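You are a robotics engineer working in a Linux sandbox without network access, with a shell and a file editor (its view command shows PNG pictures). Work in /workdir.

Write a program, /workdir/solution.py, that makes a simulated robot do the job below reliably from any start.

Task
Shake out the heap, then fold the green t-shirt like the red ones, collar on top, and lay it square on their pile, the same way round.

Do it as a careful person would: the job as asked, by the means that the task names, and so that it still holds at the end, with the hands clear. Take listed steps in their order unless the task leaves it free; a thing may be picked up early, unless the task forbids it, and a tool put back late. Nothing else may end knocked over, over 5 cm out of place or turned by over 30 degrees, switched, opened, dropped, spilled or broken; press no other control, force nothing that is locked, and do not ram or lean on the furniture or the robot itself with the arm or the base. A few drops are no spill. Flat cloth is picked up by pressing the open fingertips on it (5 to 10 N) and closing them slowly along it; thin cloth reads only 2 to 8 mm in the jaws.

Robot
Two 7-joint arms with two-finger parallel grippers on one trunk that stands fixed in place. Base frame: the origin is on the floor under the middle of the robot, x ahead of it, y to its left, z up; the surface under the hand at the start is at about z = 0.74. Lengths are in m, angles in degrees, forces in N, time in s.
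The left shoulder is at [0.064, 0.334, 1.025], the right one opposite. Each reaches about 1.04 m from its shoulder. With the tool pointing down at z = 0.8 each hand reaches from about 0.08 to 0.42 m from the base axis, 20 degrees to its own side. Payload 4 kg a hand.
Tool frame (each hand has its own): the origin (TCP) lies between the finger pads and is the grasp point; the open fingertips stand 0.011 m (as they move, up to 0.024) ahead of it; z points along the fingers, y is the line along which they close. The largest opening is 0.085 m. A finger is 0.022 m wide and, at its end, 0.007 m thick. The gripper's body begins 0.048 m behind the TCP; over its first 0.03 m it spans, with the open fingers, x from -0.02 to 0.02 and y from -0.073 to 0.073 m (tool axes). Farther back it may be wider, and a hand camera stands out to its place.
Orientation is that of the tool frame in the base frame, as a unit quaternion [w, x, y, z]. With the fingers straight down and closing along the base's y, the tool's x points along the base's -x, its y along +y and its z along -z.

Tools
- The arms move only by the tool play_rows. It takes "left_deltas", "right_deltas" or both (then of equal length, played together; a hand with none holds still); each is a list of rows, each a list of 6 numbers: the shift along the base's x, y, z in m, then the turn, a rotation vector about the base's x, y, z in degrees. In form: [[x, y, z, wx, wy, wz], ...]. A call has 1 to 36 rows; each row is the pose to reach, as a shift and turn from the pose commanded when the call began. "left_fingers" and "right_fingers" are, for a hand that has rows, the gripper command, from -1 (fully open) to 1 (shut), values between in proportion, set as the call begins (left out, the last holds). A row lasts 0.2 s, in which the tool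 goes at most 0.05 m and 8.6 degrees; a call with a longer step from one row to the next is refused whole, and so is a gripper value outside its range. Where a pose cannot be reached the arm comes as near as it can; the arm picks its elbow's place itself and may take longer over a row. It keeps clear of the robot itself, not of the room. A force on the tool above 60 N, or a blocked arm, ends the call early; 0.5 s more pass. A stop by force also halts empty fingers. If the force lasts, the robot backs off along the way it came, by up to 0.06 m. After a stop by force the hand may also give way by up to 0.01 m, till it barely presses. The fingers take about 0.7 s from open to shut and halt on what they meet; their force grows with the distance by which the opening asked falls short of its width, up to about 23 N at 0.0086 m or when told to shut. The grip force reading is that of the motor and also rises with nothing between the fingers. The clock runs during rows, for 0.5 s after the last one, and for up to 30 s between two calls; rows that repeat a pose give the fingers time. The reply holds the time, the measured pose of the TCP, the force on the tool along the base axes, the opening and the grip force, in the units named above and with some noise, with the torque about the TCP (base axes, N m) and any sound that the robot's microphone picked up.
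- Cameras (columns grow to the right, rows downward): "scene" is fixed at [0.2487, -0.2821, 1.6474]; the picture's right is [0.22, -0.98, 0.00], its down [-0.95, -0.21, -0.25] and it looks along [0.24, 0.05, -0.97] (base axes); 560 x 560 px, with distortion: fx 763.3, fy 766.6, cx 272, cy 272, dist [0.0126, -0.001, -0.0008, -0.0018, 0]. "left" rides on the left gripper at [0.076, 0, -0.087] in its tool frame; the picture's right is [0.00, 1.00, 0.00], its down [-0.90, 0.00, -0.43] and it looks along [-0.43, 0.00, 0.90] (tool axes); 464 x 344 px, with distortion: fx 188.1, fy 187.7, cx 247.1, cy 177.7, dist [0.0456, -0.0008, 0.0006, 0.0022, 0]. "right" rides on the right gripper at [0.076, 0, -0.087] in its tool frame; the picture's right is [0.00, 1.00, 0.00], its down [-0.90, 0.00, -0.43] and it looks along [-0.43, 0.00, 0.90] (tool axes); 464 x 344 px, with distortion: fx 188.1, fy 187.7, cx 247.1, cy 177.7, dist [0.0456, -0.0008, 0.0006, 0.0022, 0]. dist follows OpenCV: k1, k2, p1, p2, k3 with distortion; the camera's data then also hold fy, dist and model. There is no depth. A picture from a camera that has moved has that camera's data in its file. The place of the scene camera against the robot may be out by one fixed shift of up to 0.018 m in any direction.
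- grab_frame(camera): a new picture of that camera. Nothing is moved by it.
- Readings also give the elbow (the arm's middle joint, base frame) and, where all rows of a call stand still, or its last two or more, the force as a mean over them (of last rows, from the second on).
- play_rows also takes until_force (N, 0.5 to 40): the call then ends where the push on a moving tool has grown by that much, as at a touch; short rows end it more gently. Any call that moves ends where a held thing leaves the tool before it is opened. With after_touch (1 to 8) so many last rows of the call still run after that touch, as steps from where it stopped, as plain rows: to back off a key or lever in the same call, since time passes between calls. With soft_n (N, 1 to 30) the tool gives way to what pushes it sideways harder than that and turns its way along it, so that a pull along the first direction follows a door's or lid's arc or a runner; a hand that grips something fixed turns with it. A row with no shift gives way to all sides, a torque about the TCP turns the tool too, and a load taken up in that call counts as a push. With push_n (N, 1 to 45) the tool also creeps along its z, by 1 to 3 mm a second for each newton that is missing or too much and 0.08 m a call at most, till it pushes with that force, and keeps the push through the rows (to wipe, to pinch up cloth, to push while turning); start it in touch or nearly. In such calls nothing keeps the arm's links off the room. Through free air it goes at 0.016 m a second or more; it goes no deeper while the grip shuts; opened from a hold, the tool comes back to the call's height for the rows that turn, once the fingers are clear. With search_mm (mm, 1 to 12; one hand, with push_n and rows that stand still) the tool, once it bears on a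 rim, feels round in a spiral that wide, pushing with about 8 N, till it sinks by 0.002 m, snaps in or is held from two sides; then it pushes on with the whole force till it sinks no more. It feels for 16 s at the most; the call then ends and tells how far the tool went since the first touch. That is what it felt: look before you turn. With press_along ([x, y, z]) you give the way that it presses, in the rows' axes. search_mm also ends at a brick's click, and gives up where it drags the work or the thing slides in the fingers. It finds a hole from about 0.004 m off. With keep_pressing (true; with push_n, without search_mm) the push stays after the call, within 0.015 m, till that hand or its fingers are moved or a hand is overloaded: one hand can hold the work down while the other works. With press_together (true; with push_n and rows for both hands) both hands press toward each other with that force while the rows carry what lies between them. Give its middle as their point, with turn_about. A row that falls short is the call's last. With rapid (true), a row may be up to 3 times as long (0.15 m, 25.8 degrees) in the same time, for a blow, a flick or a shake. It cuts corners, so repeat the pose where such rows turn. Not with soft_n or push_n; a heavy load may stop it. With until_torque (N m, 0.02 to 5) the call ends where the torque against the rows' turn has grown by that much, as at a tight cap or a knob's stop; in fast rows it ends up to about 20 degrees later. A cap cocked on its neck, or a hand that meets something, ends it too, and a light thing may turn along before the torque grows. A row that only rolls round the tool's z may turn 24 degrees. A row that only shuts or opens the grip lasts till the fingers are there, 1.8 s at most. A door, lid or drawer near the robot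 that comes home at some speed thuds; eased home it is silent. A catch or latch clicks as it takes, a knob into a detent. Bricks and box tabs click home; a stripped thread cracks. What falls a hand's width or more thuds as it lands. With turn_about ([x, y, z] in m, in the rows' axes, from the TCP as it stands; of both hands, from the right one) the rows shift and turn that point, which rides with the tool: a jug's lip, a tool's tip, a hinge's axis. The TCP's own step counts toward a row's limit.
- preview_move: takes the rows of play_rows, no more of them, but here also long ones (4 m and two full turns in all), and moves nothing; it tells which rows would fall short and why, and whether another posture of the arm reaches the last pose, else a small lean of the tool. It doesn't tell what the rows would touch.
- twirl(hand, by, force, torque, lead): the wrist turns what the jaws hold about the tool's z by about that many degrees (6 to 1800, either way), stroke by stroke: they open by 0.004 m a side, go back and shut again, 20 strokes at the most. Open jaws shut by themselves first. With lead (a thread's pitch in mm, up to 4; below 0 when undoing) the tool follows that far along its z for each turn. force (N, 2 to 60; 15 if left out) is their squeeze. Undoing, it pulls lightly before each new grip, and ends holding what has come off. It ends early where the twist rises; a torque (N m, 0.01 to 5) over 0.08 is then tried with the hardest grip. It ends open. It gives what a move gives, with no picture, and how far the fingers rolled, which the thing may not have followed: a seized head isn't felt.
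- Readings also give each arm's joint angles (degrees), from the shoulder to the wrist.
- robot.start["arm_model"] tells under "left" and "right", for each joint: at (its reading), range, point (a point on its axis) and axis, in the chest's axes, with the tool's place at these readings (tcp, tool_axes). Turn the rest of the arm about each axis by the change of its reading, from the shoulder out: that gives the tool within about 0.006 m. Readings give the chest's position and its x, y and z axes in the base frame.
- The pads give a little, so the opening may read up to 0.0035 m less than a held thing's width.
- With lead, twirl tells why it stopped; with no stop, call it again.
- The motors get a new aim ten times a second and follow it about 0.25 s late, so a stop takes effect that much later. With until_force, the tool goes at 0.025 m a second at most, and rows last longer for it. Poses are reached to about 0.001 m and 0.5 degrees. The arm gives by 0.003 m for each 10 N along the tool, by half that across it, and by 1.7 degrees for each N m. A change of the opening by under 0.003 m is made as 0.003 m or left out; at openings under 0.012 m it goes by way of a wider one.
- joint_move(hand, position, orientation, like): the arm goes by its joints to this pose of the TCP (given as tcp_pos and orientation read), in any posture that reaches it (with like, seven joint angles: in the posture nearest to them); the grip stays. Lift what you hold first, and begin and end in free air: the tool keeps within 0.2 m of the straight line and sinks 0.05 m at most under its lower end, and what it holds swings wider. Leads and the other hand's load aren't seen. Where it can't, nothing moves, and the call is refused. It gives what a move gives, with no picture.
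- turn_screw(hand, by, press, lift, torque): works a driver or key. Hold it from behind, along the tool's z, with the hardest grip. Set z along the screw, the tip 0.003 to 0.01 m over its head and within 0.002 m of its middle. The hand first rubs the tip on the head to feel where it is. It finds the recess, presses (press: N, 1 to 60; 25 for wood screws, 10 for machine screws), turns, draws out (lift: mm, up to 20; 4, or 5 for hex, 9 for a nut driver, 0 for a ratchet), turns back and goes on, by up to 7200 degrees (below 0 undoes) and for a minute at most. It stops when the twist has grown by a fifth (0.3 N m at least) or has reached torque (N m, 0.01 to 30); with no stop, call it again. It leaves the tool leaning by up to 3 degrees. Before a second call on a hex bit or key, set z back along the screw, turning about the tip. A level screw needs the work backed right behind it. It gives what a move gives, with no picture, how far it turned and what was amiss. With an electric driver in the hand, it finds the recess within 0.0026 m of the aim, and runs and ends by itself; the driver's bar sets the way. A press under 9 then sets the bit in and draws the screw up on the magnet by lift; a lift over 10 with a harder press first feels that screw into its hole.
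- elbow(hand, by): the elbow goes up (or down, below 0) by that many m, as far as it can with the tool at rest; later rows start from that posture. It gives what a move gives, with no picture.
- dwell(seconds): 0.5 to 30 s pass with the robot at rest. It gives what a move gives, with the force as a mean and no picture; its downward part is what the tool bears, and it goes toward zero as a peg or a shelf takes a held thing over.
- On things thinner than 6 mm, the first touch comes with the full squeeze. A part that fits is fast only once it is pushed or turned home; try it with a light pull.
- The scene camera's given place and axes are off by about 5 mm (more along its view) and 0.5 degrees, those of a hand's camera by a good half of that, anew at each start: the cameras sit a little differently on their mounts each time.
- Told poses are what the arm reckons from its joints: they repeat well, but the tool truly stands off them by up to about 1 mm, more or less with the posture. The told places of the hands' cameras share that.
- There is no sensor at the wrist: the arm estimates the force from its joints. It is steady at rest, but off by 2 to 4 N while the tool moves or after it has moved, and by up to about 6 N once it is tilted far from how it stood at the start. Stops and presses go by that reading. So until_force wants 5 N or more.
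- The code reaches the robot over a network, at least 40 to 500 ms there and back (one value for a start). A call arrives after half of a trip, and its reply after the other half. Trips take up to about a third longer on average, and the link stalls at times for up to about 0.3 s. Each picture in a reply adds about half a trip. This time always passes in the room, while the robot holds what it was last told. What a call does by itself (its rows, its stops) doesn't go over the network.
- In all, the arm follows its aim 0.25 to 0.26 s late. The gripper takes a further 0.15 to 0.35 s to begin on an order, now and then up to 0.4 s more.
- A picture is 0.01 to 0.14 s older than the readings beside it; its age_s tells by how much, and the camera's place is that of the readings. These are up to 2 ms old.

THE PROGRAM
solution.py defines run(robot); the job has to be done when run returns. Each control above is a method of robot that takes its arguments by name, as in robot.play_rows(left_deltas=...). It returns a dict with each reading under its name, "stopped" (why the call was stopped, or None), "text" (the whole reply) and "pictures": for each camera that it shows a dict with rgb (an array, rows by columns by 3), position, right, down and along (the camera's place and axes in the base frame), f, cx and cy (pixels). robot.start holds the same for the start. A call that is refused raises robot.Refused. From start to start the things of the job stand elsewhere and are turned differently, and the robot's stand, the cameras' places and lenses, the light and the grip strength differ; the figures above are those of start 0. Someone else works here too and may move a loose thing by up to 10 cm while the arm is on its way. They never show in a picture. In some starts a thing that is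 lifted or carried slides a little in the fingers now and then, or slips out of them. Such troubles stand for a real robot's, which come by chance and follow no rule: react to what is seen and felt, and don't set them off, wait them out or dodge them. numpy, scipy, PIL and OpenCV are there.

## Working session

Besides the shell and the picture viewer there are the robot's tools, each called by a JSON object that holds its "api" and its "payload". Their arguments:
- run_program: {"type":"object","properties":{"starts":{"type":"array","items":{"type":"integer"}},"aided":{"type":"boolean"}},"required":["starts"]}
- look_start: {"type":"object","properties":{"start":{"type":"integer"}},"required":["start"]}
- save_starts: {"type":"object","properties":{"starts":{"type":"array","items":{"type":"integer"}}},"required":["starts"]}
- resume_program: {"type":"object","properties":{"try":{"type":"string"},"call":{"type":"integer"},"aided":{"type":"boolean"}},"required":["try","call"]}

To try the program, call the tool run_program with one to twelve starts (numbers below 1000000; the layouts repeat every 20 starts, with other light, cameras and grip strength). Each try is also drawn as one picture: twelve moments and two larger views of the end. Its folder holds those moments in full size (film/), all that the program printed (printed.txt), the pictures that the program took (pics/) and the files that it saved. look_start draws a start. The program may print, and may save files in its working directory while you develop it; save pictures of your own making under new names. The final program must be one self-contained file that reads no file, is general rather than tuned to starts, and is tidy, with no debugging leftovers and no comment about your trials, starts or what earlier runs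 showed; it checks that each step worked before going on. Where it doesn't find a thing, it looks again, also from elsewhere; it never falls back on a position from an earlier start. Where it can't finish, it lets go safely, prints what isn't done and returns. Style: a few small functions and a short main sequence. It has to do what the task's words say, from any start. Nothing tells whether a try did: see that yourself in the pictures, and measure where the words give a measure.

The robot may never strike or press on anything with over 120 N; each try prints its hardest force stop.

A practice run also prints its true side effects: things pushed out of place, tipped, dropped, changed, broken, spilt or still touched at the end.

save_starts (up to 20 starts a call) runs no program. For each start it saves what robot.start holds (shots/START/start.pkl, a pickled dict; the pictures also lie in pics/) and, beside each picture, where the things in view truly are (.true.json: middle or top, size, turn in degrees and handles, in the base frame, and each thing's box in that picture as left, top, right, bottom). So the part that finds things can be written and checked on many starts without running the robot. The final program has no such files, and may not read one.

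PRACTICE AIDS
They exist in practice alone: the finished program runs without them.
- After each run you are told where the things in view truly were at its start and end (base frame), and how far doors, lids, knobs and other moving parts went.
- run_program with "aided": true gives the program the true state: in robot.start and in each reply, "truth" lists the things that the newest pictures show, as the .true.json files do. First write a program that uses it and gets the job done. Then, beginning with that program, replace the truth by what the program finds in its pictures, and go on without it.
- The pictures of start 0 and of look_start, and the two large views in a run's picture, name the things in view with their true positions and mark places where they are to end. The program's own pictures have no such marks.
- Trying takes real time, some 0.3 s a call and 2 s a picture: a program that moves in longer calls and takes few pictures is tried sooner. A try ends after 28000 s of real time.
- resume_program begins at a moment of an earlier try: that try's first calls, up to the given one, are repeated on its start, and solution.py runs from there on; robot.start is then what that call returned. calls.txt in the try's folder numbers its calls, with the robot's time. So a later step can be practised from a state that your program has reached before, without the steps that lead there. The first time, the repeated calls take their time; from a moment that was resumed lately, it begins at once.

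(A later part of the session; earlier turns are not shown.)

View /tmp/m_scene.png

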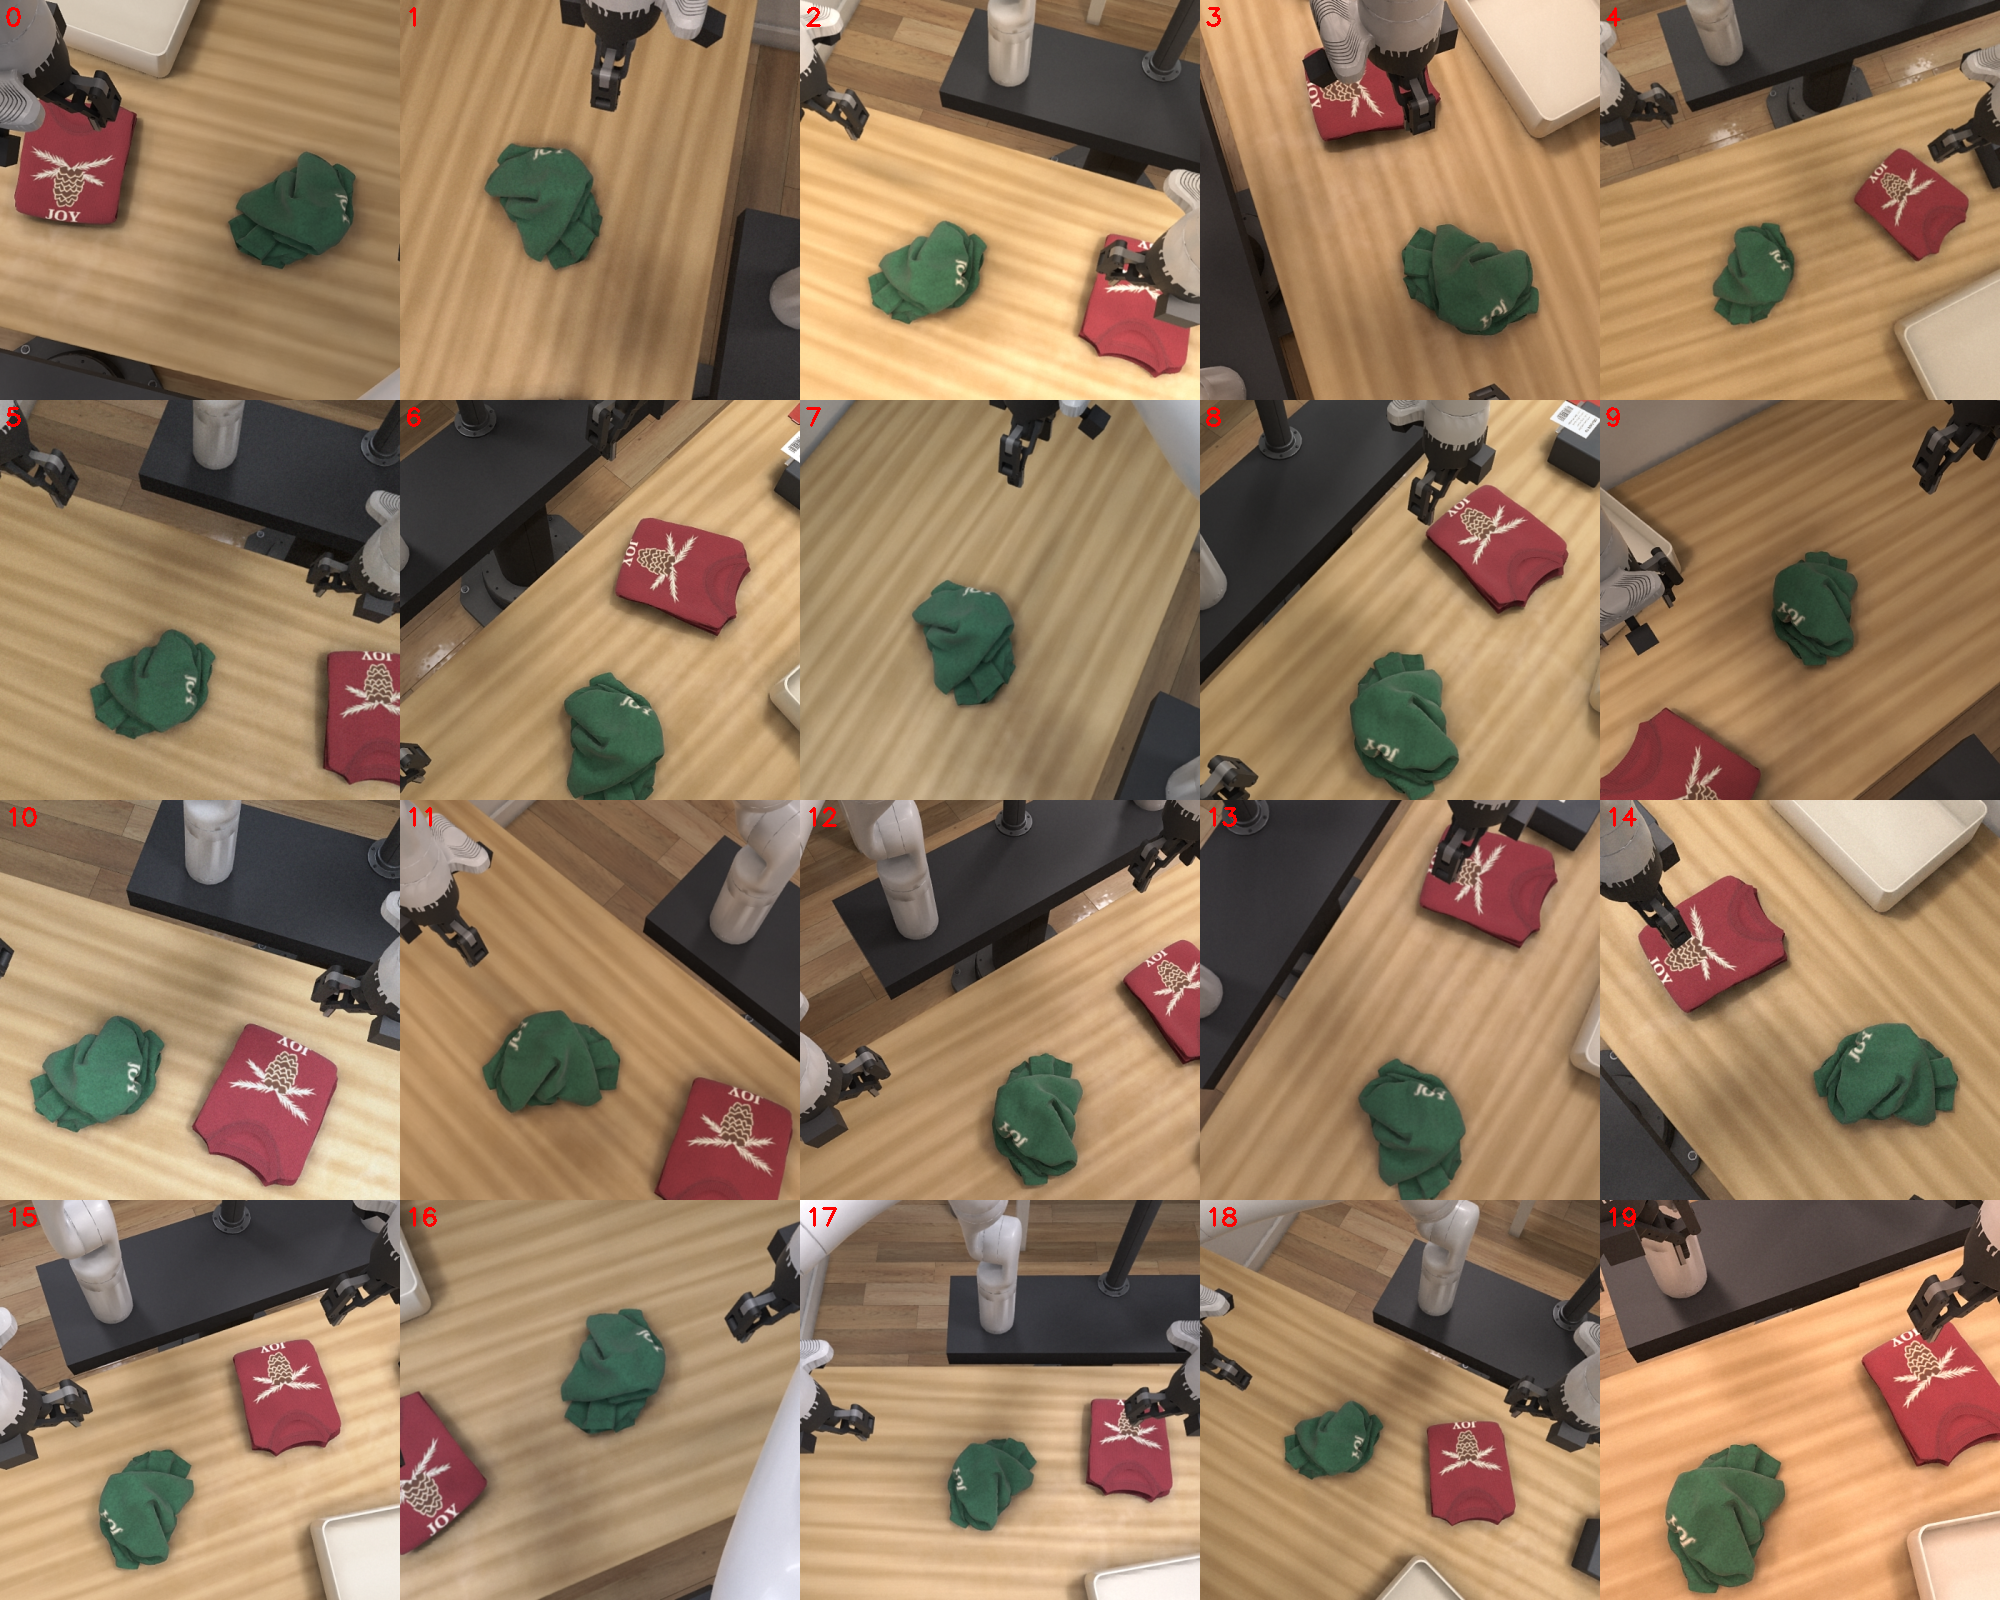

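View /tmp/m_left.png

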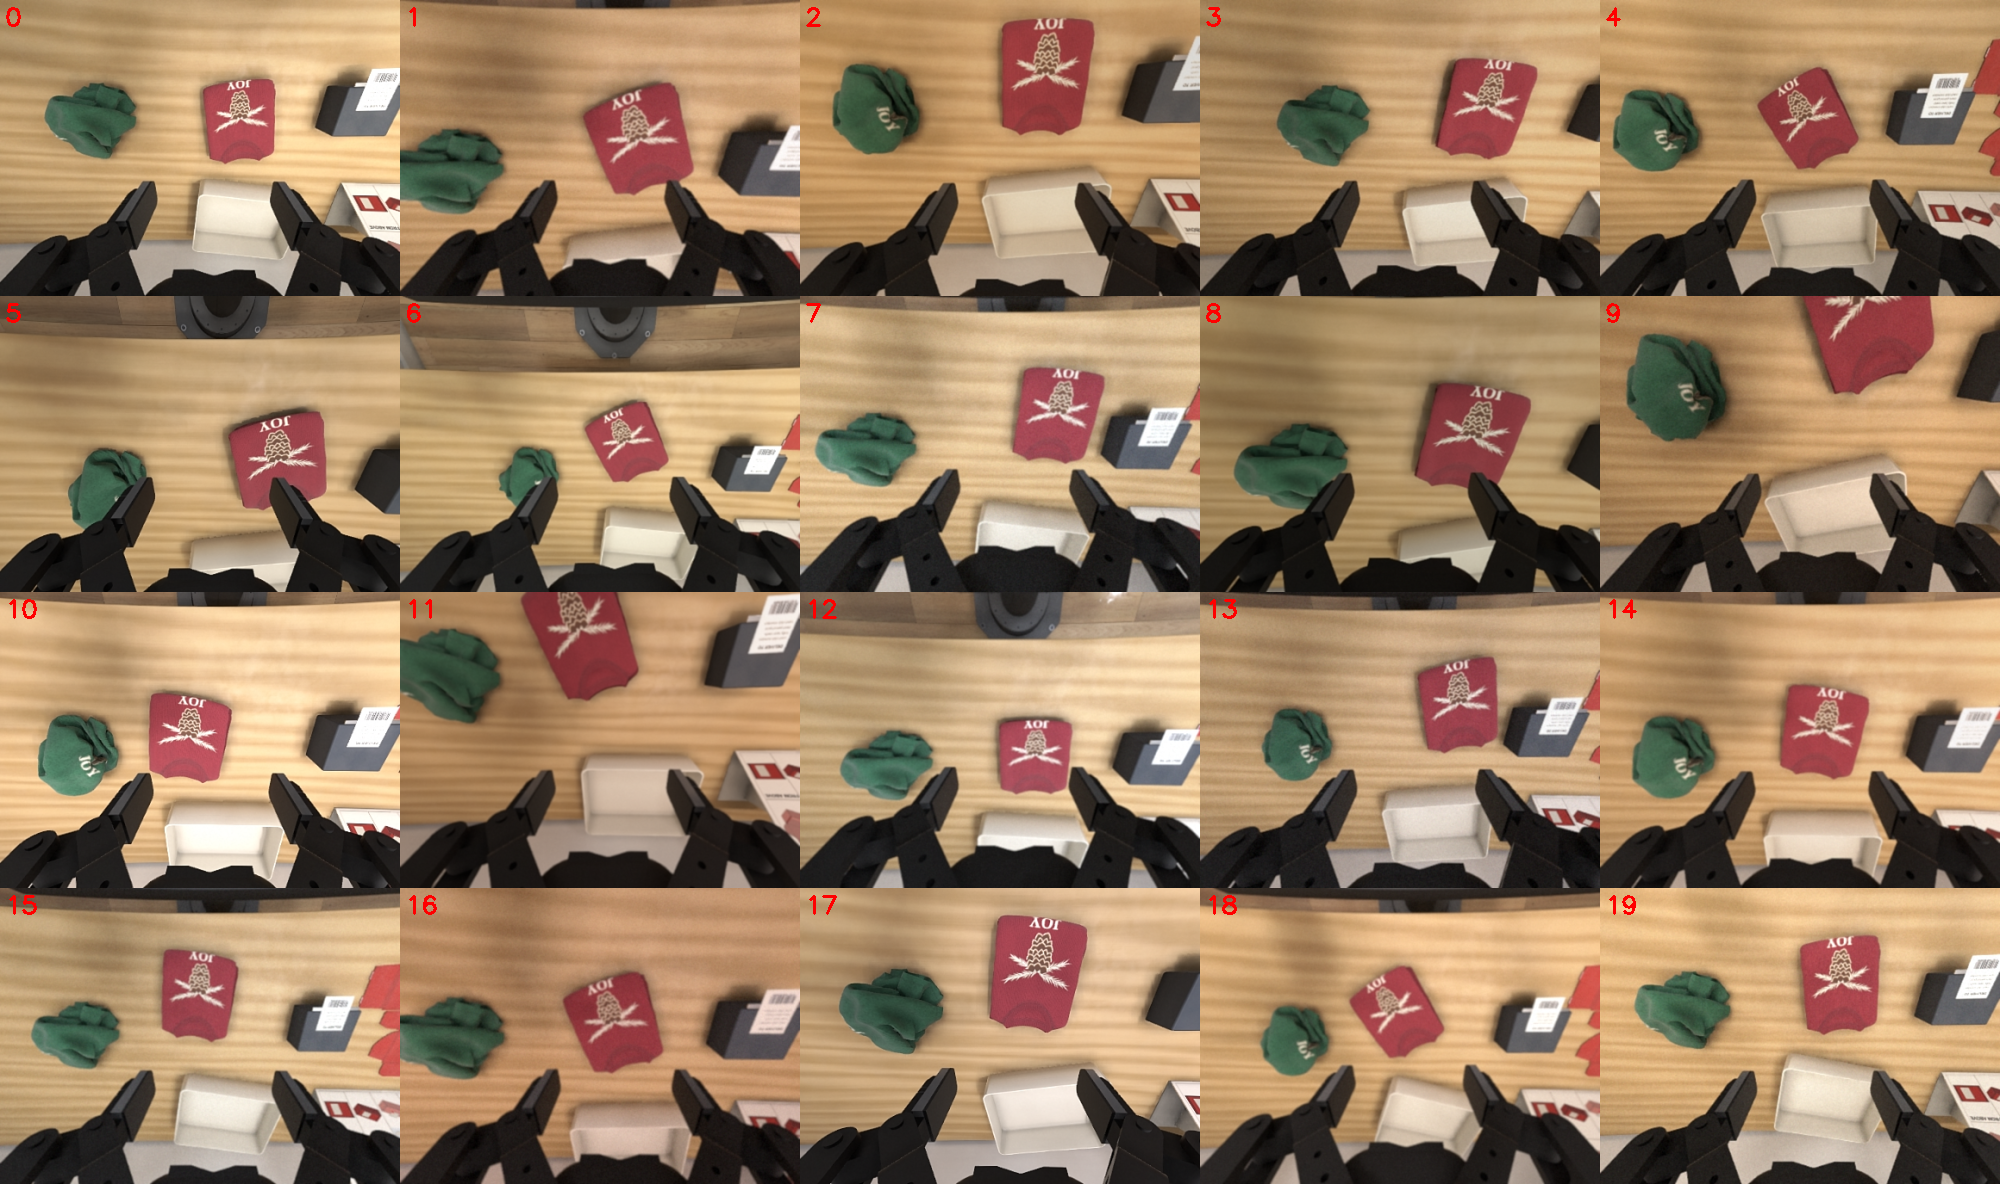

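View /tmp/m_right.png

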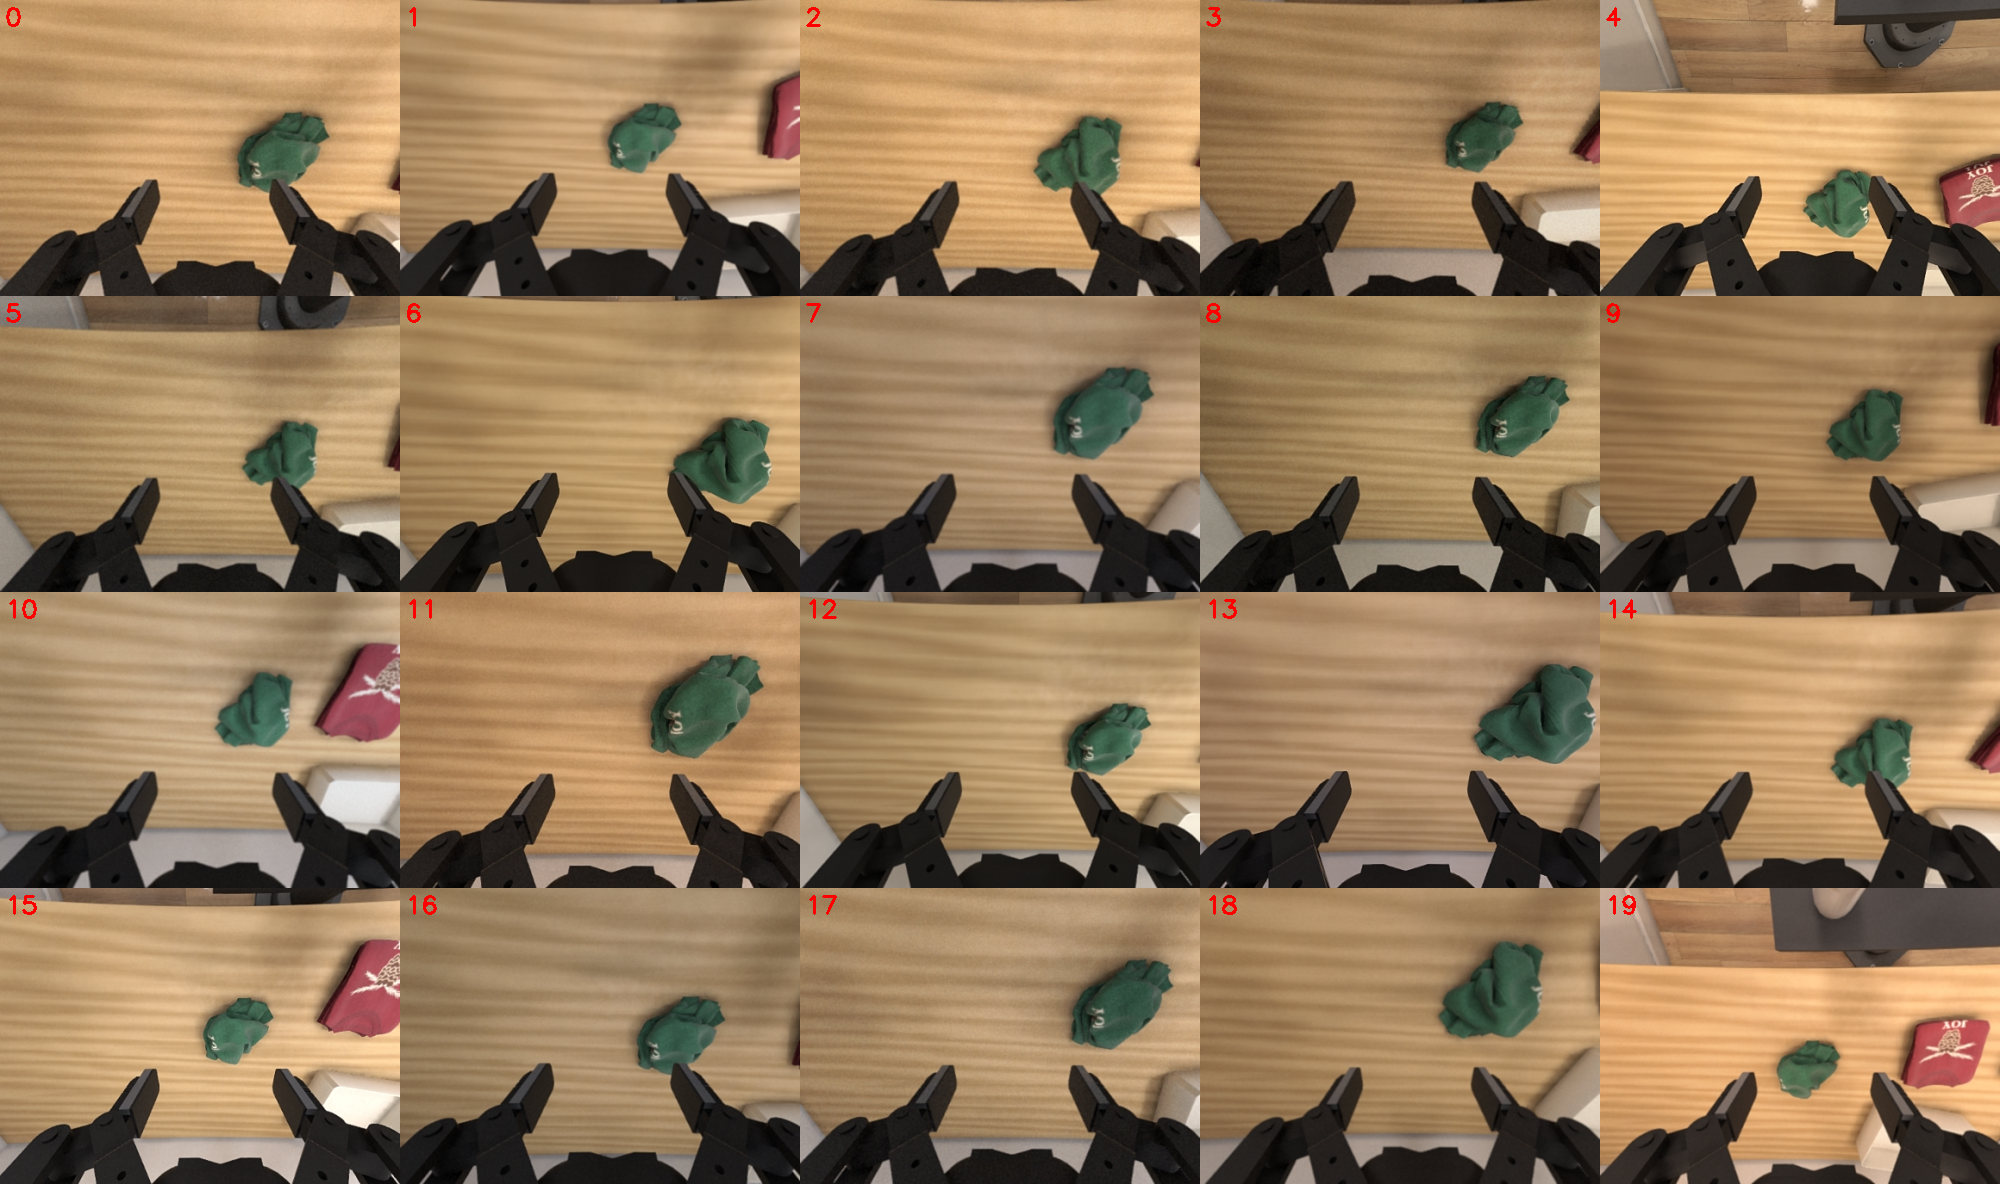

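```bash
cd /workdir; python3 -c "
import json,pickle,numpy as np
for i in range(20):
    T={}
    for c in ['scene','left','right']:
        for t in json.load(open(f'shots/{i}/pics/000_{c}.true.json'))['things']:
            T[(t['name'],round(t['centre'][2],2))]=t
    s=pickle.load(open(f'shots/{i}/start.pkl','rb'))
    print(i,'L',s['left_tcp_pos'],'R',s['right_tcp_pos'],'cam',s['pictures']['scene']['position'],s['pictures']['scene']['f'],s['pictures']['left']['f'],s['chest position'])
    for k,t in T.items():
        if 'green' in k[0]: print('    G',t['centre'],t['neck'],t['own_corners'])
        elif 'red t' in k[0] and k[1]>0.76: print('    R',t['centre'],t['yaw'])
        elif i<6 and 'red t' not in k[0]: print('      ',k[0],t['centre'],t.get('size'),t.get('yaw'))
"
```

```text
0 L [0.4523, -0.083, 1.106] R [0.3992, -0.5492, 1.0141] cam [ 0.2487 -0.2821  1.6474] 763.3 188.1 [-0.0, 0.0001, 1.0249]
    G [0.492, -0.402, 0.77] [0.405, -0.376, 0.744] [[0.562, -0.394, 0.742], [0.507, -0.401, 0.741], [0.455, -0.301, 0.741], [0.551, -0.478, 0.741]]
    R [0.497, -0.013, 0.771] -83.0
1 L [0.3723, -0.0482, 0.98] R [0.403, -0.4771, 1.0923] cam [ 0.3618 -0.1794  1.6282] 763.3 188.1 [-0.0, -0.0001, 1.025]
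    G [0.491, -0.403, 0.77] [0.405, -0.376, 0.744] [[0.562, -0.395, 0.742], [0.507, -0.401, 0.741], [0.455, -0.301, 0.741], [0.551, -0.478, 0.741]]
    R [0.429, 0.011, 0.771] -70.0
       address label [0.408, 0.26, 0.815] [0.06, 0.08, 0.0] -90.0
       label feeder [0.451, 0.26, 0.777] [0.12, 0.118, 0.075] -90.0
2 L [0.5439, -0.01, 1.064] R [0.4456, -0.4941, 1.0361] cam [ 0.7053 -0.1622  1.6062] 642.1 188.1 [0.0001, -0.0001, 1.0249]
    G [0.559, -0.327, 0.77] [0.645, -0.354, 0.744] [[0.488, -0.335, 0.742], [0.543, -0.329, 0.741], [0.595, -0.429, 0.741], [0.499, -0.252, 0.741]]
    R [0.489, 0.053, 0.771] -90.0
       address label [0.458, 0.31, 0.815] [0.06, 0.08, 0.0] -90.0
       label feeder [0.501, 0.31, 0.777] [0.12, 0.118, 0.075] -90.0
       shirt basket [0.844, 0.08, 0.782] [0.32, 0.25, 0.085] -83.0
3 L [0.4524, -0.0817, 1.0624] R [0.4064, -0.4827, 1.1055] cam [ 0.3597 -0.3244  1.6296] 763.3 188.1 [-0.0, 0.0001, 1.0248]
    G [0.491, -0.303, 0.77] [0.405, -0.276, 0.744] [[0.562, -0.295, 0.742], [0.507, -0.301, 0.741], [0.455, -0.201, 0.741], [0.551, -0.378, 0.741]]
    R [0.46, 0.074, 0.771] -97.0
4 L [0.5419, -0.0406, 1.07] R [0.3402, -0.5076, 1.0435] cam [ 0.6386 -0.3393  1.6379] 544.9 188.1 [-0.0, 0.0003, 1.0248]
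    G [0.609, -0.427, 0.77] [0.695, -0.454, 0.744] [[0.538, -0.435, 0.742], [0.593, -0.429, 0.741], [0.645, -0.529, 0.741], [0.549, -0.352, 0.741]]
    R [0.58, -0.047, 0.771] -62.0
       address label [0.508, 0.21, 0.815] [0.06, 0.08, 0.0] -90.0
       label feeder [0.551, 0.21, 0.777] [0.12, 0.118, 0.075] -90.0
5 L [0.3742, -0.0389, 0.98] R [0.4059, -0.4779, 1.0899] cam [ 0.612  -0.1957  1.6174] 671.9 188.1 [-0.0001, 0.0001, 1.0248]
    G [0.559, -0.277, 0.77] [0.645, -0.304, 0.744] [[0.488, -0.285, 0.742], [0.543, -0.279, 0.741], [0.595, -0.379, 0.741], [0.499, -0.202, 0.741]]
    R [0.485, 0.101, 0.771] -75.0
       address label [0.458, 0.36, 0.815] [0.06, 0.08, 0.0] -90.0
6 L [0.3758, -0.0139, 1.0977] R [0.4834, -0.5382, 1.0118] cam [ 0.6528 -0.3795  1.6743] 763.3 188.1 [0.0002, -0.0001, 1.0249]
    G [0.609, -0.277, 0.77] [0.695, -0.304, 0.744] [[0.538, -0.285, 0.742], [0.593, -0.279, 0.741], [0.645, -0.379, 0.741], [0.549, -0.202, 0.741]]
    R [0.493, 0.029, 0.771] -65.0
7 L [0.3742, -0.0378, 1.0507] R [0.4738, -0.5844, 1.0348] cam [ 0.2783 -0.0989  1.6308] 763.3 188.1 [-0.0003, 0.0002, 1.0248]
    G [0.491, -0.403, 0.77] [0.405, -0.376, 0.744] [[0.562, -0.395, 0.742], [0.507, -0.401, 0.741], [0.455, -0.301, 0.741], [0.551, -0.478, 0.741]]
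    R [0.408, 0.059, 0.771] -96.0
8 L [0.3733, -0.0497, 0.9808] R [0.458, -0.5586, 1.0805] cam [ 0.6083 -0.4593  1.618 ] 763.3 188.1 [0.0, -0.0001, 1.0248]
    G [0.492, -0.302, 0.77] [0.405, -0.276, 0.744] [[0.562, -0.294, 0.742], [0.507, -0.301, 0.741], [0.455, -0.201, 0.741], [0.551, -0.378, 0.741]]
    R [0.435, 0.06, 0.771] -100.0
9 L [0.5337, -0.1018, 1.0226] R [0.4361, -0.5307, 1.1105] cam [ 0.2297 -0.1357  1.5934] 690.9 188.1 [0.0, 0.0001, 1.0249]
    G [0.509, -0.377, 0.77] [0.595, -0.404, 0.744] [[0.438, -0.385, 0.742], [0.493, -0.379, 0.741], [0.545, -0.479, 0.741], [0.449, -0.302, 0.741]]
    R [0.377, -0.014, 0.771] -65.0
10 L [0.373, -0.0448, 1.0388] R [0.4647, -0.4939, 1.1107] cam [ 0.5823 -0.1801  1.63  ] 731.8 188.1 [-0.0001, -0.0001, 1.0247]
    G [0.509, -0.377, 0.77] [0.595, -0.404, 0.744] [[0.438, -0.385, 0.742], [0.493, -0.379, 0.741], [0.545, -0.479, 0.741], [0.449, -0.302, 0.741]]
    R [0.465, -0.105, 0.771] -99.0
11 L [0.5428, -0.027, 1.0882] R [0.4902, -0.5709, 1.0005] cam [ 0.6121 -0.2005  1.6734] 763.3 188.1 [0.0002, -0.0002, 1.0247]
    G [0.492, -0.402, 0.77] [0.405, -0.376, 0.744] [[0.562, -0.394, 0.742], [0.507, -0.401, 0.741], [0.455, -0.301, 0.741], [0.551, -0.478, 0.741]]
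    R [0.419, -0.084, 0.771] -69.0
12 L [0.3752, -0.0265, 1.0417] R [0.4399, -0.5937, 1.0713] cam [ 0.6216 -0.4836  1.6393] 672.3 188.1 [0.0, -0.0001, 1.0248]
    G [0.542, -0.352, 0.77] [0.455, -0.326, 0.744] [[0.612, -0.344, 0.742], [0.557, -0.351, 0.741], [0.505, -0.251, 0.741], [0.601, -0.428, 0.741]]
    R [0.522, 0.028, 0.771] -89.0
13 L [0.376, -0.0043, 1.0878] R [0.4733, -0.5854, 1.0137] cam [ 0.4651 -0.3069  1.6963] 763.3 188.1 [0.0001, -0.0001, 1.0248]
    G [0.509, -0.327, 0.77] [0.595, -0.354, 0.744] [[0.438, -0.335, 0.742], [0.493, -0.329, 0.741], [0.545, -0.429, 0.741], [0.449, -0.252, 0.741]]
    R [0.406, 0.107, 0.771] -79.0
14 L [0.3742, -0.0398, 1.0285] R [0.3628, -0.5441, 1.0513] cam [ 0.3205 -0.3699  1.6416] 763.3 188.1 [0.0001, -0.0, 1.0249]
    G [0.509, -0.377, 0.77] [0.595, -0.404, 0.744] [[0.438, -0.385, 0.742], [0.493, -0.379, 0.741], [0.545, -0.479, 0.741], [0.449, -0.302, 0.741]]
    R [0.447, -0.019, 0.771] -99.0
15 L [0.3758, -0.0189, 1.1094] R [0.3876, -0.462, 1.1105] cam [ 0.5623 -0.3194  1.6252] 617.5 188.1 [-0.0001, 0.0, 1.0247]
    G [0.492, -0.402, 0.77] [0.405, -0.376, 0.744] [[0.562, -0.394, 0.742], [0.507, -0.401, 0.741], [0.455, -0.301, 0.741], [0.551, -0.478, 0.741]]
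    R [0.388, -0.062, 0.771] -98.0
16 L [0.453, -0.0804, 1.0255] R [0.4486, -0.6039, 1.0367] cam [ 0.3017 -0.3125  1.6355] 763.3 188.1 [-0.0001, 0.0001, 1.0248]
    G [0.541, -0.453, 0.77] [0.455, -0.426, 0.744] [[0.612, -0.445, 0.742], [0.557, -0.451, 0.741], [0.505, -0.351, 0.741], [0.601, -0.528, 0.741]]
    R [0.513, -0.075, 0.771] -71.0
17 L [0.4543, -0.0713, 1.0588] R [0.4724, -0.586, 1.0453] cam [ 0.6583 -0.3274  1.6092] 528.8 188.1 [-0.0003, -0.0, 1.0249]
    G [0.491, -0.353, 0.77] [0.405, -0.326, 0.744] [[0.562, -0.345, 0.742], [0.507, -0.351, 0.741], [0.455, -0.251, 0.741], [0.551, -0.428, 0.741]]
    R [0.419, -0.031, 0.771] -97.0
18 L [0.3734, -0.0447, 1.093] R [0.5147, -0.5491, 1.0336] cam [ 0.5883 -0.2039  1.6401] 539.4 188.1 [-0.0, -0.0002, 1.0249]
    G [0.509, -0.377, 0.77] [0.595, -0.404, 0.744] [[0.438, -0.385, 0.742], [0.493, -0.379, 0.741], [0.545, -0.479, 0.741], [0.449, -0.302, 0.741]]
    R [0.43, -0.078, 0.771] -60.0
19 L [0.4536, -0.073, 1.0949] R [0.269, -0.3725, 1.093] cam [ 0.6241 -0.3234  1.5877] 736.2 188.1 [0.0002, 0.0, 1.0247]
    G [0.491, -0.403, 0.77] [0.405, -0.376, 0.744] [[0.562, -0.395, 0.742], [0.507, -0.401, 0.741], [0.455, -0.301, 0.741], [0.551, -0.478, 0.741]]
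    R [0.438, -0.008, 0.771] -85.0
```

```bash
mkdir -p /workdir/dev && cd /workdir && cat > dev/lib.py <<'EOF'
import numpy as np, cv2, time, pickle
from scipy.spatial.transform import Rotation as Rot

TABLE = 0.74
HANDS = ("left", "right")
DOWN = Rot.from_quat([0, 1, 0, 0])

def ori(yaw=0.0, tilt=0.0, toward=0.0):
    """fingers down turned by yaw, then leaned by tilt so that they point toward the heading `toward`"""
    a = np.radians(toward)
    return Rot.from_rotvec(np.radians(tilt) * np.array([np.sin(a), -np.cos(a), 0])) * Rot.from_euler("z", yaw, degrees=True) * DOWN

class Bot:
    def __init__(s, robot):
        s.r = robot; s.last = robot.start; s.n = 0; s.t0 = time.time()
    def pose(s, h):
        w, x, y, z = s.last[h + "_orientation"]
        return np.array(s.last[h + "_tcp_pos"], float), Rot.from_quat([x, y, z, w])
    def call(s, name, **kw):
        r = getattr(s.r, name)(**kw)
        if "left_tcp_pos" in r: s.last = r
        s.n += 1
        if r.get("stopped"): print("  stopped:", r["stopped"])
        return r
    def rows(s, h, targets):
        p0, R0 = s.pose(h)
        return [list(map(float, np.r_[np.array(p) - p0, np.degrees((R * R0.inv()).as_rotvec())])) for p, R in targets]
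    def move(s, left=None, right=None, step=0.045, turn=8.0, hold=0, **kw):
        ways = {h: w for h, w in (("left", left), ("right", right)) if w is not None}
        ways = {h: (w if isinstance(w, list) else [w]) for h, w in ways.items()}
        cur = {h: s.pose(h) for h in ways}
        path = {h: [] for h in ways}
        for i in range(max(len(w) for w in ways.values())):
            nxt = {}
            for h, w in ways.items():
                p, R = w[min(i, len(w) - 1)]
                nxt[h] = (np.array(p, float), cur[h][1] if R is None else R)
            n = max(1, *[int(np.ceil(max(np.linalg.norm(nxt[h][0] - cur[h][0]) / step, np.degrees((nxt[h][1] * cur[h][1].inv()).magnitude()) / turn))) for h in ways])
            for h in ways:
                rv = (nxt[h][1] * cur[h][1].inv()).as_rotvec()
                path[h] += [(cur[h][0] + (nxt[h][0] - cur[h][0]) * k / n, Rot.from_rotvec(rv * k / n) * cur[h][1]) for k in range(1, n + 1)]
            cur = nxt
        for h in ways: path[h] += [path[h][-1]] * hold
        n = len(next(iter(path.values())))
        for i in range(0, n, 36):
            r = s.call("play_rows", **{h + "_deltas": s.rows(h, path[h][i:i + 36]) for h in ways}, **kw)
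            if r.get("stopped"): break
        for h in ways:
            e = np.linalg.norm(s.pose(h)[0] - cur[h][0]); a = np.degrees((s.pose(h)[1] * cur[h][1].inv()).magnitude())
            if e > 0.006 or a > 3: print("  short", h, round(e, 3), round(a, 1), s.last[h + "_joint angles"])
        return r
    def grip(s, n=4, **f):
        kw = {}
        for h, v in f.items():
            if h in HANDS: kw[h + "_deltas"] = [[0] * 6] * n; kw[h + "_fingers"] = v
            else: kw[h] = v
        return s.call("play_rows", **kw)
    def snap(s, cam, name=None):
        r = s.r.grab_frame(camera=cam)
        s.truth = r.get("truth")
        return r["pictures"][cam]
    def say(s, tag):
        l = s.last
        print(tag, "t=%.1f real=%.0f" % (l["time"], time.time() - s.t0), *["| %s %s gap %.4f F %s" % (h[0], l[h + "_tcp_pos"], l[h + "_finger_gap"], l[h + "_force"]) for h in HANDS])
    def green(s):
        for t in (getattr(s, "truth", None) or s.last.get("truth") or []):
            if t["name"].startswith("green"): return t
EOF
cat > dev/e1.py <<'EOF'
def run(robot):
    b = Bot(robot)
    g = b.green(); print(g)
    c = np.array(g["centre"])
    r = b.move(left=([0.40, 0.05, 1.25], ori(0)), right=([0.40, -0.55, 1.25], ori(0)))
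    print(r["text"]); print(r.keys(), r["pictures"].keys())
    b.say("survey")
    for cam in ("left", "right", "scene"): b.snap(cam)
    b.move(right=([c[0], c[1], 0.88], ori(0)))
    b.say("above")
    r = b.move(right=([c[0], c[1], 0.775], ori(0)))
    b.say("in")
    b.grip(right=1); b.say("shut")
    b.move(right=([0.5, -0.4, 1.35], ori(0)), hold=3); b.say("lifted")
    b.move(left=([0.45, 0.0, 1.1], ori(-90, 65, -90))); b.say("look")
    for cam in ("left", "right", "scene"): b.snap(cam); print(b.green())
EOF
cat dev/lib.py dev/e1.py > solution.py
```

```text
(no output)
```

{"api": "run_program", "payload": {"starts": [0], "aided": true}}

```text
start 0: the program ran to its end; ended at 16 s after 12 calls; force stops 0; side effects: shirt is still touched; picture: runs/003_start0/film.png
truly, at the start (base frame, m): green t-shirt middle [0.492, -0.402, 0.77], its own corners (two of the hem, then the upper outer ends) [[0.562, -0.394, 0.742], [0.507, -0.401, 0.741], [0.455, -0.301, 0.741], [0.551, -0.478, 0.741]], the middle of its top edge [0.405, -0.376, 0.744], 20% lying open; folded red t-shirt middle [0.497, -0.013, 0.771], turned -83.0 degrees; folded red t-shirt middle [0.509, -0.004, 0.75], turned -86.0 degrees
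truly, at the end (base frame, m): green t-shirt middle [0.498, -0.398, 1.209], its own corners (two of the hem, then the upper outer ends) [[0.551, -0.385, 1.163], [0.51, -0.397, 1.21], [0.455, -0.355, 1.159], [0.531, -0.401, 1.06]], the middle of its top edge [0.405, -0.375, 1.198], 13% lying open; folded red t-shirt middle [0.497, -0.013, 0.771], turned -83.0 degrees
1, -0.0001, 1.0]]
dict_keys(['stopped', 'text', 'time', 'left_tcp_pos', 'left_orientation', 'left_force', 'left_moment', 'left_finger_gap', 'left_gripper_force', 'left_joint angles', 'left_elbow', 'right_tcp_pos', 'right_orientation', 'right_force', 'right_moment', 'right_finger_gap', 'right_gripper_force', 'right_joint angles', 'right_elbow', "left joints allow a turn about the tool's z of", "right joints allow a turn about the tool's z of", 'chest position', 'chest axes', 'truth', 'pictures']) dict_keys([])
survey t=1.9 real=2 | l [0.4, 0.0502, 1.2495] gap 0.0851 F [0.8, 0.2, 0.7] | r [0.4, -0.55, 1.25] gap 0.0851 F [0.0, 1.7, 0.1]
above t=5.1 real=8 | l [0.3995, 0.0504, 1.2499] gap 0.0851 F [1.4, 0.5, 0.7] | r [0.4918, -0.4022, 0.8794] gap 0.0851 F [-0.8, 1.4, 1.0]
in t=6.4 real=14 | l [0.3996, 0.0504, 1.2499] gap 0.0851 F [-1.7, 0.9, -0.7] | r [0.4917, -0.402, 0.7762] gap 0.0851 F [-0.6, 1.0, 1.6]
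shut t=9.8 real=56 | l [0.3995, 0.0506, 1.2499] gap 0.0851 F [-1.4, 0.2, -0.7] | r [0.4932, -0.4023, 0.779] gap 0.0155 F [-0.3, 2.1, 7.4]
  short right 0.1 0.4 [-9.5, 22.8, -0.3, 39.5, -0.1, 117.4, -170.9]
lifted t=13.4 real=139 | l [0.3996, 0.0504, 1.25] gap 0.0851 F [-1.1, 0.1, -0.6] | r [0.4974, -0.3999, 1.2497] gap 0.0145 F [1.4, 1.2, -0.6]
  short left 0.104 67.5 [-3.6, 6.3, -40.5, 80.1, -6.4, 71.2, 174.8]
look t=15.8 real=203 | l [0.4183, 0.0314, 1.194] gap 0.0851 F [0.6, 0.1, -1.1] | r [0.4975, -0.3998, 1.2494] gap 0.0145 F [0.3, 0.6, 0.0]
{'name': 'green t-shirt', 'centre': [0.498, -0.398, 1.209], 'corners': [[0.412, -0.412, 1.208], [0.599, -0.417, 1.116], [0.601, -0.374, 1.187], [0.401, -0.356, 1.2]], 'top_z': 1.282, 'own_corners': [[0.551, -0.385, 1.163], [0.51, -0.397, 1.21], [0.455, -0.355, 1.159], [0.531, -0.401, 1.06]], 'lies_open': 0.13, 'neck': [0.405, -0.375, 1.198]}
{'name': 'green t-shirt', 'centre': [0.498, -0.398, 1.209], 'corners': [[0.412, -0.412, 1.208], [0.599, -0.417, 1.116], [0.601, -0.374, 1.187], [0.401, -0.356, 1.2]], 'top_z': 1.282, 'own_corners': [[0.551, -0.385, 1.163], [0.51, -0.397, 1.21], [0.455, -0.355, 1.159], [0.531, -0.401, 1.06]], 'lies_open': 0.13, 'neck': [0.405, -0.375, 1.198]}
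{'name': 'green t-shirt', 'centre': [0.498, -0.398, 1.209], 'corners': [[0.412, -0.412, 1.208], [0.599, -0.417, 1.116], [0.601, -0.374, 1.187], [0.401, -0.356, 1.2]], 'top_z': 1.282, 'own_corners': [[0.551, -0.385, 1.163], [0.51, -0.397, 1.21], [0.455, -0.355, 1.159], [0.531, -0.401, 1.06]], 'lies_open': 0.13, 'neck': [0.405, -0.375, 1.198]}
```

View /workdir/runs/003_start0/film.png

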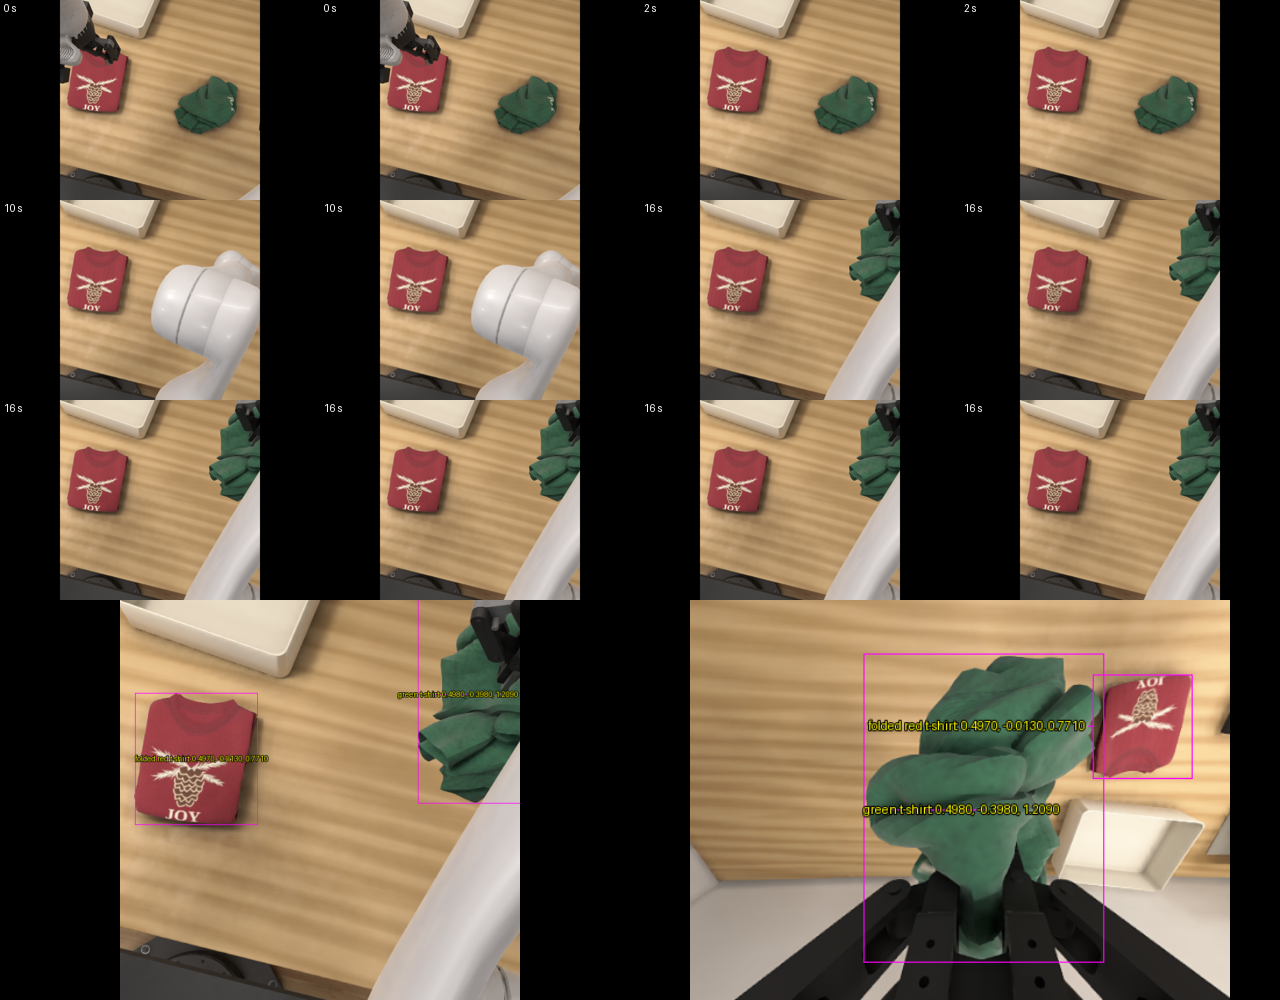

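```bash
cd /workdir; ls -R runs/003_start0; cat runs/003_start0/calls.txt | cut -c1-200; head -c 2500 runs/003_start0/printed.txt
```

```text
runs/003_start0:
calls.txt
film
film.png
pics
printed.txt
solution.py

runs/003_start0/film:
00_0s.png
01_0s.png
02_2s.png
03_2s.png
04_10s.png
05_10s.png
06_16s.png
07_16s.png
08_16s.png
09_16s.png
10_16s.png
11_16s.png

runs/003_start0/pics:
000_left.json
000_left.png
000_right.json
000_right.png
000_scene.json
000_scene.png
002_left.json
002_left.png
003_right.json
003_right.png
004_scene.json
004_scene.png
012_left.json
012_left.png
013_right.json
013_right.png
014_scene.json
014_scene.png
1 1.9 s play_rows
2 2.0 s grab_frame
3 2.2 s grab_frame
4 2.4 s grab_frame
5 5.1 s play_rows
6 6.4 s play_rows
7 9.8 s play_rows
8 13.4 s play_rows
9 15.8 s play_rows
10 15.9 s grab_frame
11 16.2 s grab_frame
12 16.4 s grab_frame
{'name': 'green t-shirt', 'centre': [0.492, -0.402, 0.77], 'corners': [[0.396, -0.385, 0.743], [0.505, -0.491, 0.749], [0.6, -0.404, 0.751], [0.451, -0.289, 0.748]], 'top_z': 0.838, 'own_corners': [[0.562, -0.394, 0.742], [0.507, -0.401, 0.741], [0.455, -0.301, 0.741], [0.551, -0.478, 0.741]], 'lies_open': 0.2, 'neck': [0.405, -0.376, 0.744]}
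time: 1.9
left_tcp_pos: [0.4, 0.0502, 1.2495]
left_orientation: [0.0, 0.0, 1.0, -0.001]
left_force: [0.8, 0.2, 0.7]
left_moment: [0.0, 0.03, 0.03]
left_finger_gap: 0.0851
left_gripper_force: 0.1
left_joint angles: [36.2, 22.7, -6.7, 39.8, 2.8, 117.4, 138.9]
left_elbow: [0.1941, 0.239, 1.4132]
right_tcp_pos: [0.4, -0.55, 1.25]
right_orientation: [0.0, -0.001, 1.0, 0.0]
right_force: [0.0, 1.7, 0.1]
right_moment: [-0.12, -0.07, -0.04]
right_finger_gap: 0.0851
right_gripper_force: 0.0
right_joint angles: [-13.9, 17.1, 33.2, 49.8, -10.3, 115.4, -138.5]
right_elbow: [0.1819, -0.367, 1.4259]
left joints allow a turn about the tool's z of: [40.0, -320.0]
right joints allow a turn about the tool's z of: [40.0, -330.0]
chest position: [0.0001, 0.0001, 1.0249]
chest axes: [[1.0, 0.0, -0.0001], [0.0, 1.0, 0.0001], [0.0001, -0.0001, 1.0]]
dict_keys(['stopped', 'text', 'time', 'left_tcp_pos', 'left_orientation', 'left_force', 'left_moment', 'left_finger_gap', 'left_gripper_force', 'left_joint angles', 'left_elbow', 'right_tcp_pos', 'right_orientation', 'right_force', 'right_moment', 'right_finger_gap', 'right_gripper_force', 'right_joint angles', 'right_elbow', "left joints allow a turn about the tool's z of", "right joints allow a turn about the tool's z of", 'chest position', 'chest axes', 'truth', 'pictures']) dict_keys([])
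survey t=1.9 real=2 | l [0.4, 0.0502, 1.2495] gap 0.0851 F [0.8, 0.2, 0.7] | r [0.4, -0.55, 1.25] gap 0.0851 F [0.0, 1.7, 0.1]
above t=5.1 real=8 | l [0.3995, 0.0504, 1.2499] gap 0.0851 F [1.4, 0.5, 0.7] | r [0.4918, -0.4022, 0.8794] gap 0.0851 F [-0.8, 1.4, 1.0]
in t=6.4 real=14 | l [0.3996, 0.0504, 1.2499] gap 0.0851 F [-1.7, 0.9, -0.7] | r [0.4917, -0.402, 0.7762] gap 0.0851 F [-0.6, 1.0, 1.6]
shut t=9.8 real=56 | l [0.3995, 0.0506, 1.2499] gap 0.0851 F [-1.4, 0.2, -0.7] | r [0.4932, -0.4023, 0.779] gap 0.0155 F [-0.3, 2.1, 7.4]
  short right 0.1 0.4 [-9.5, 22.8, -0.3, 39.5, -0.1, 117.4, -170.9]
lifted t=13.4 real=139 | l [0.3996, 0.0504, 1.25] gap 0.0851 F [-1.1, 0.1, -0.6] | r [0.4974, -0.3999, 1.2497] gap 0.0145 F [1.4, 1.2, -0.6]
  short left 0.104 67.5 [-3.6, 6.3, -40.5, 80.1, -6.4, 71.2, 174.8]
look 
```

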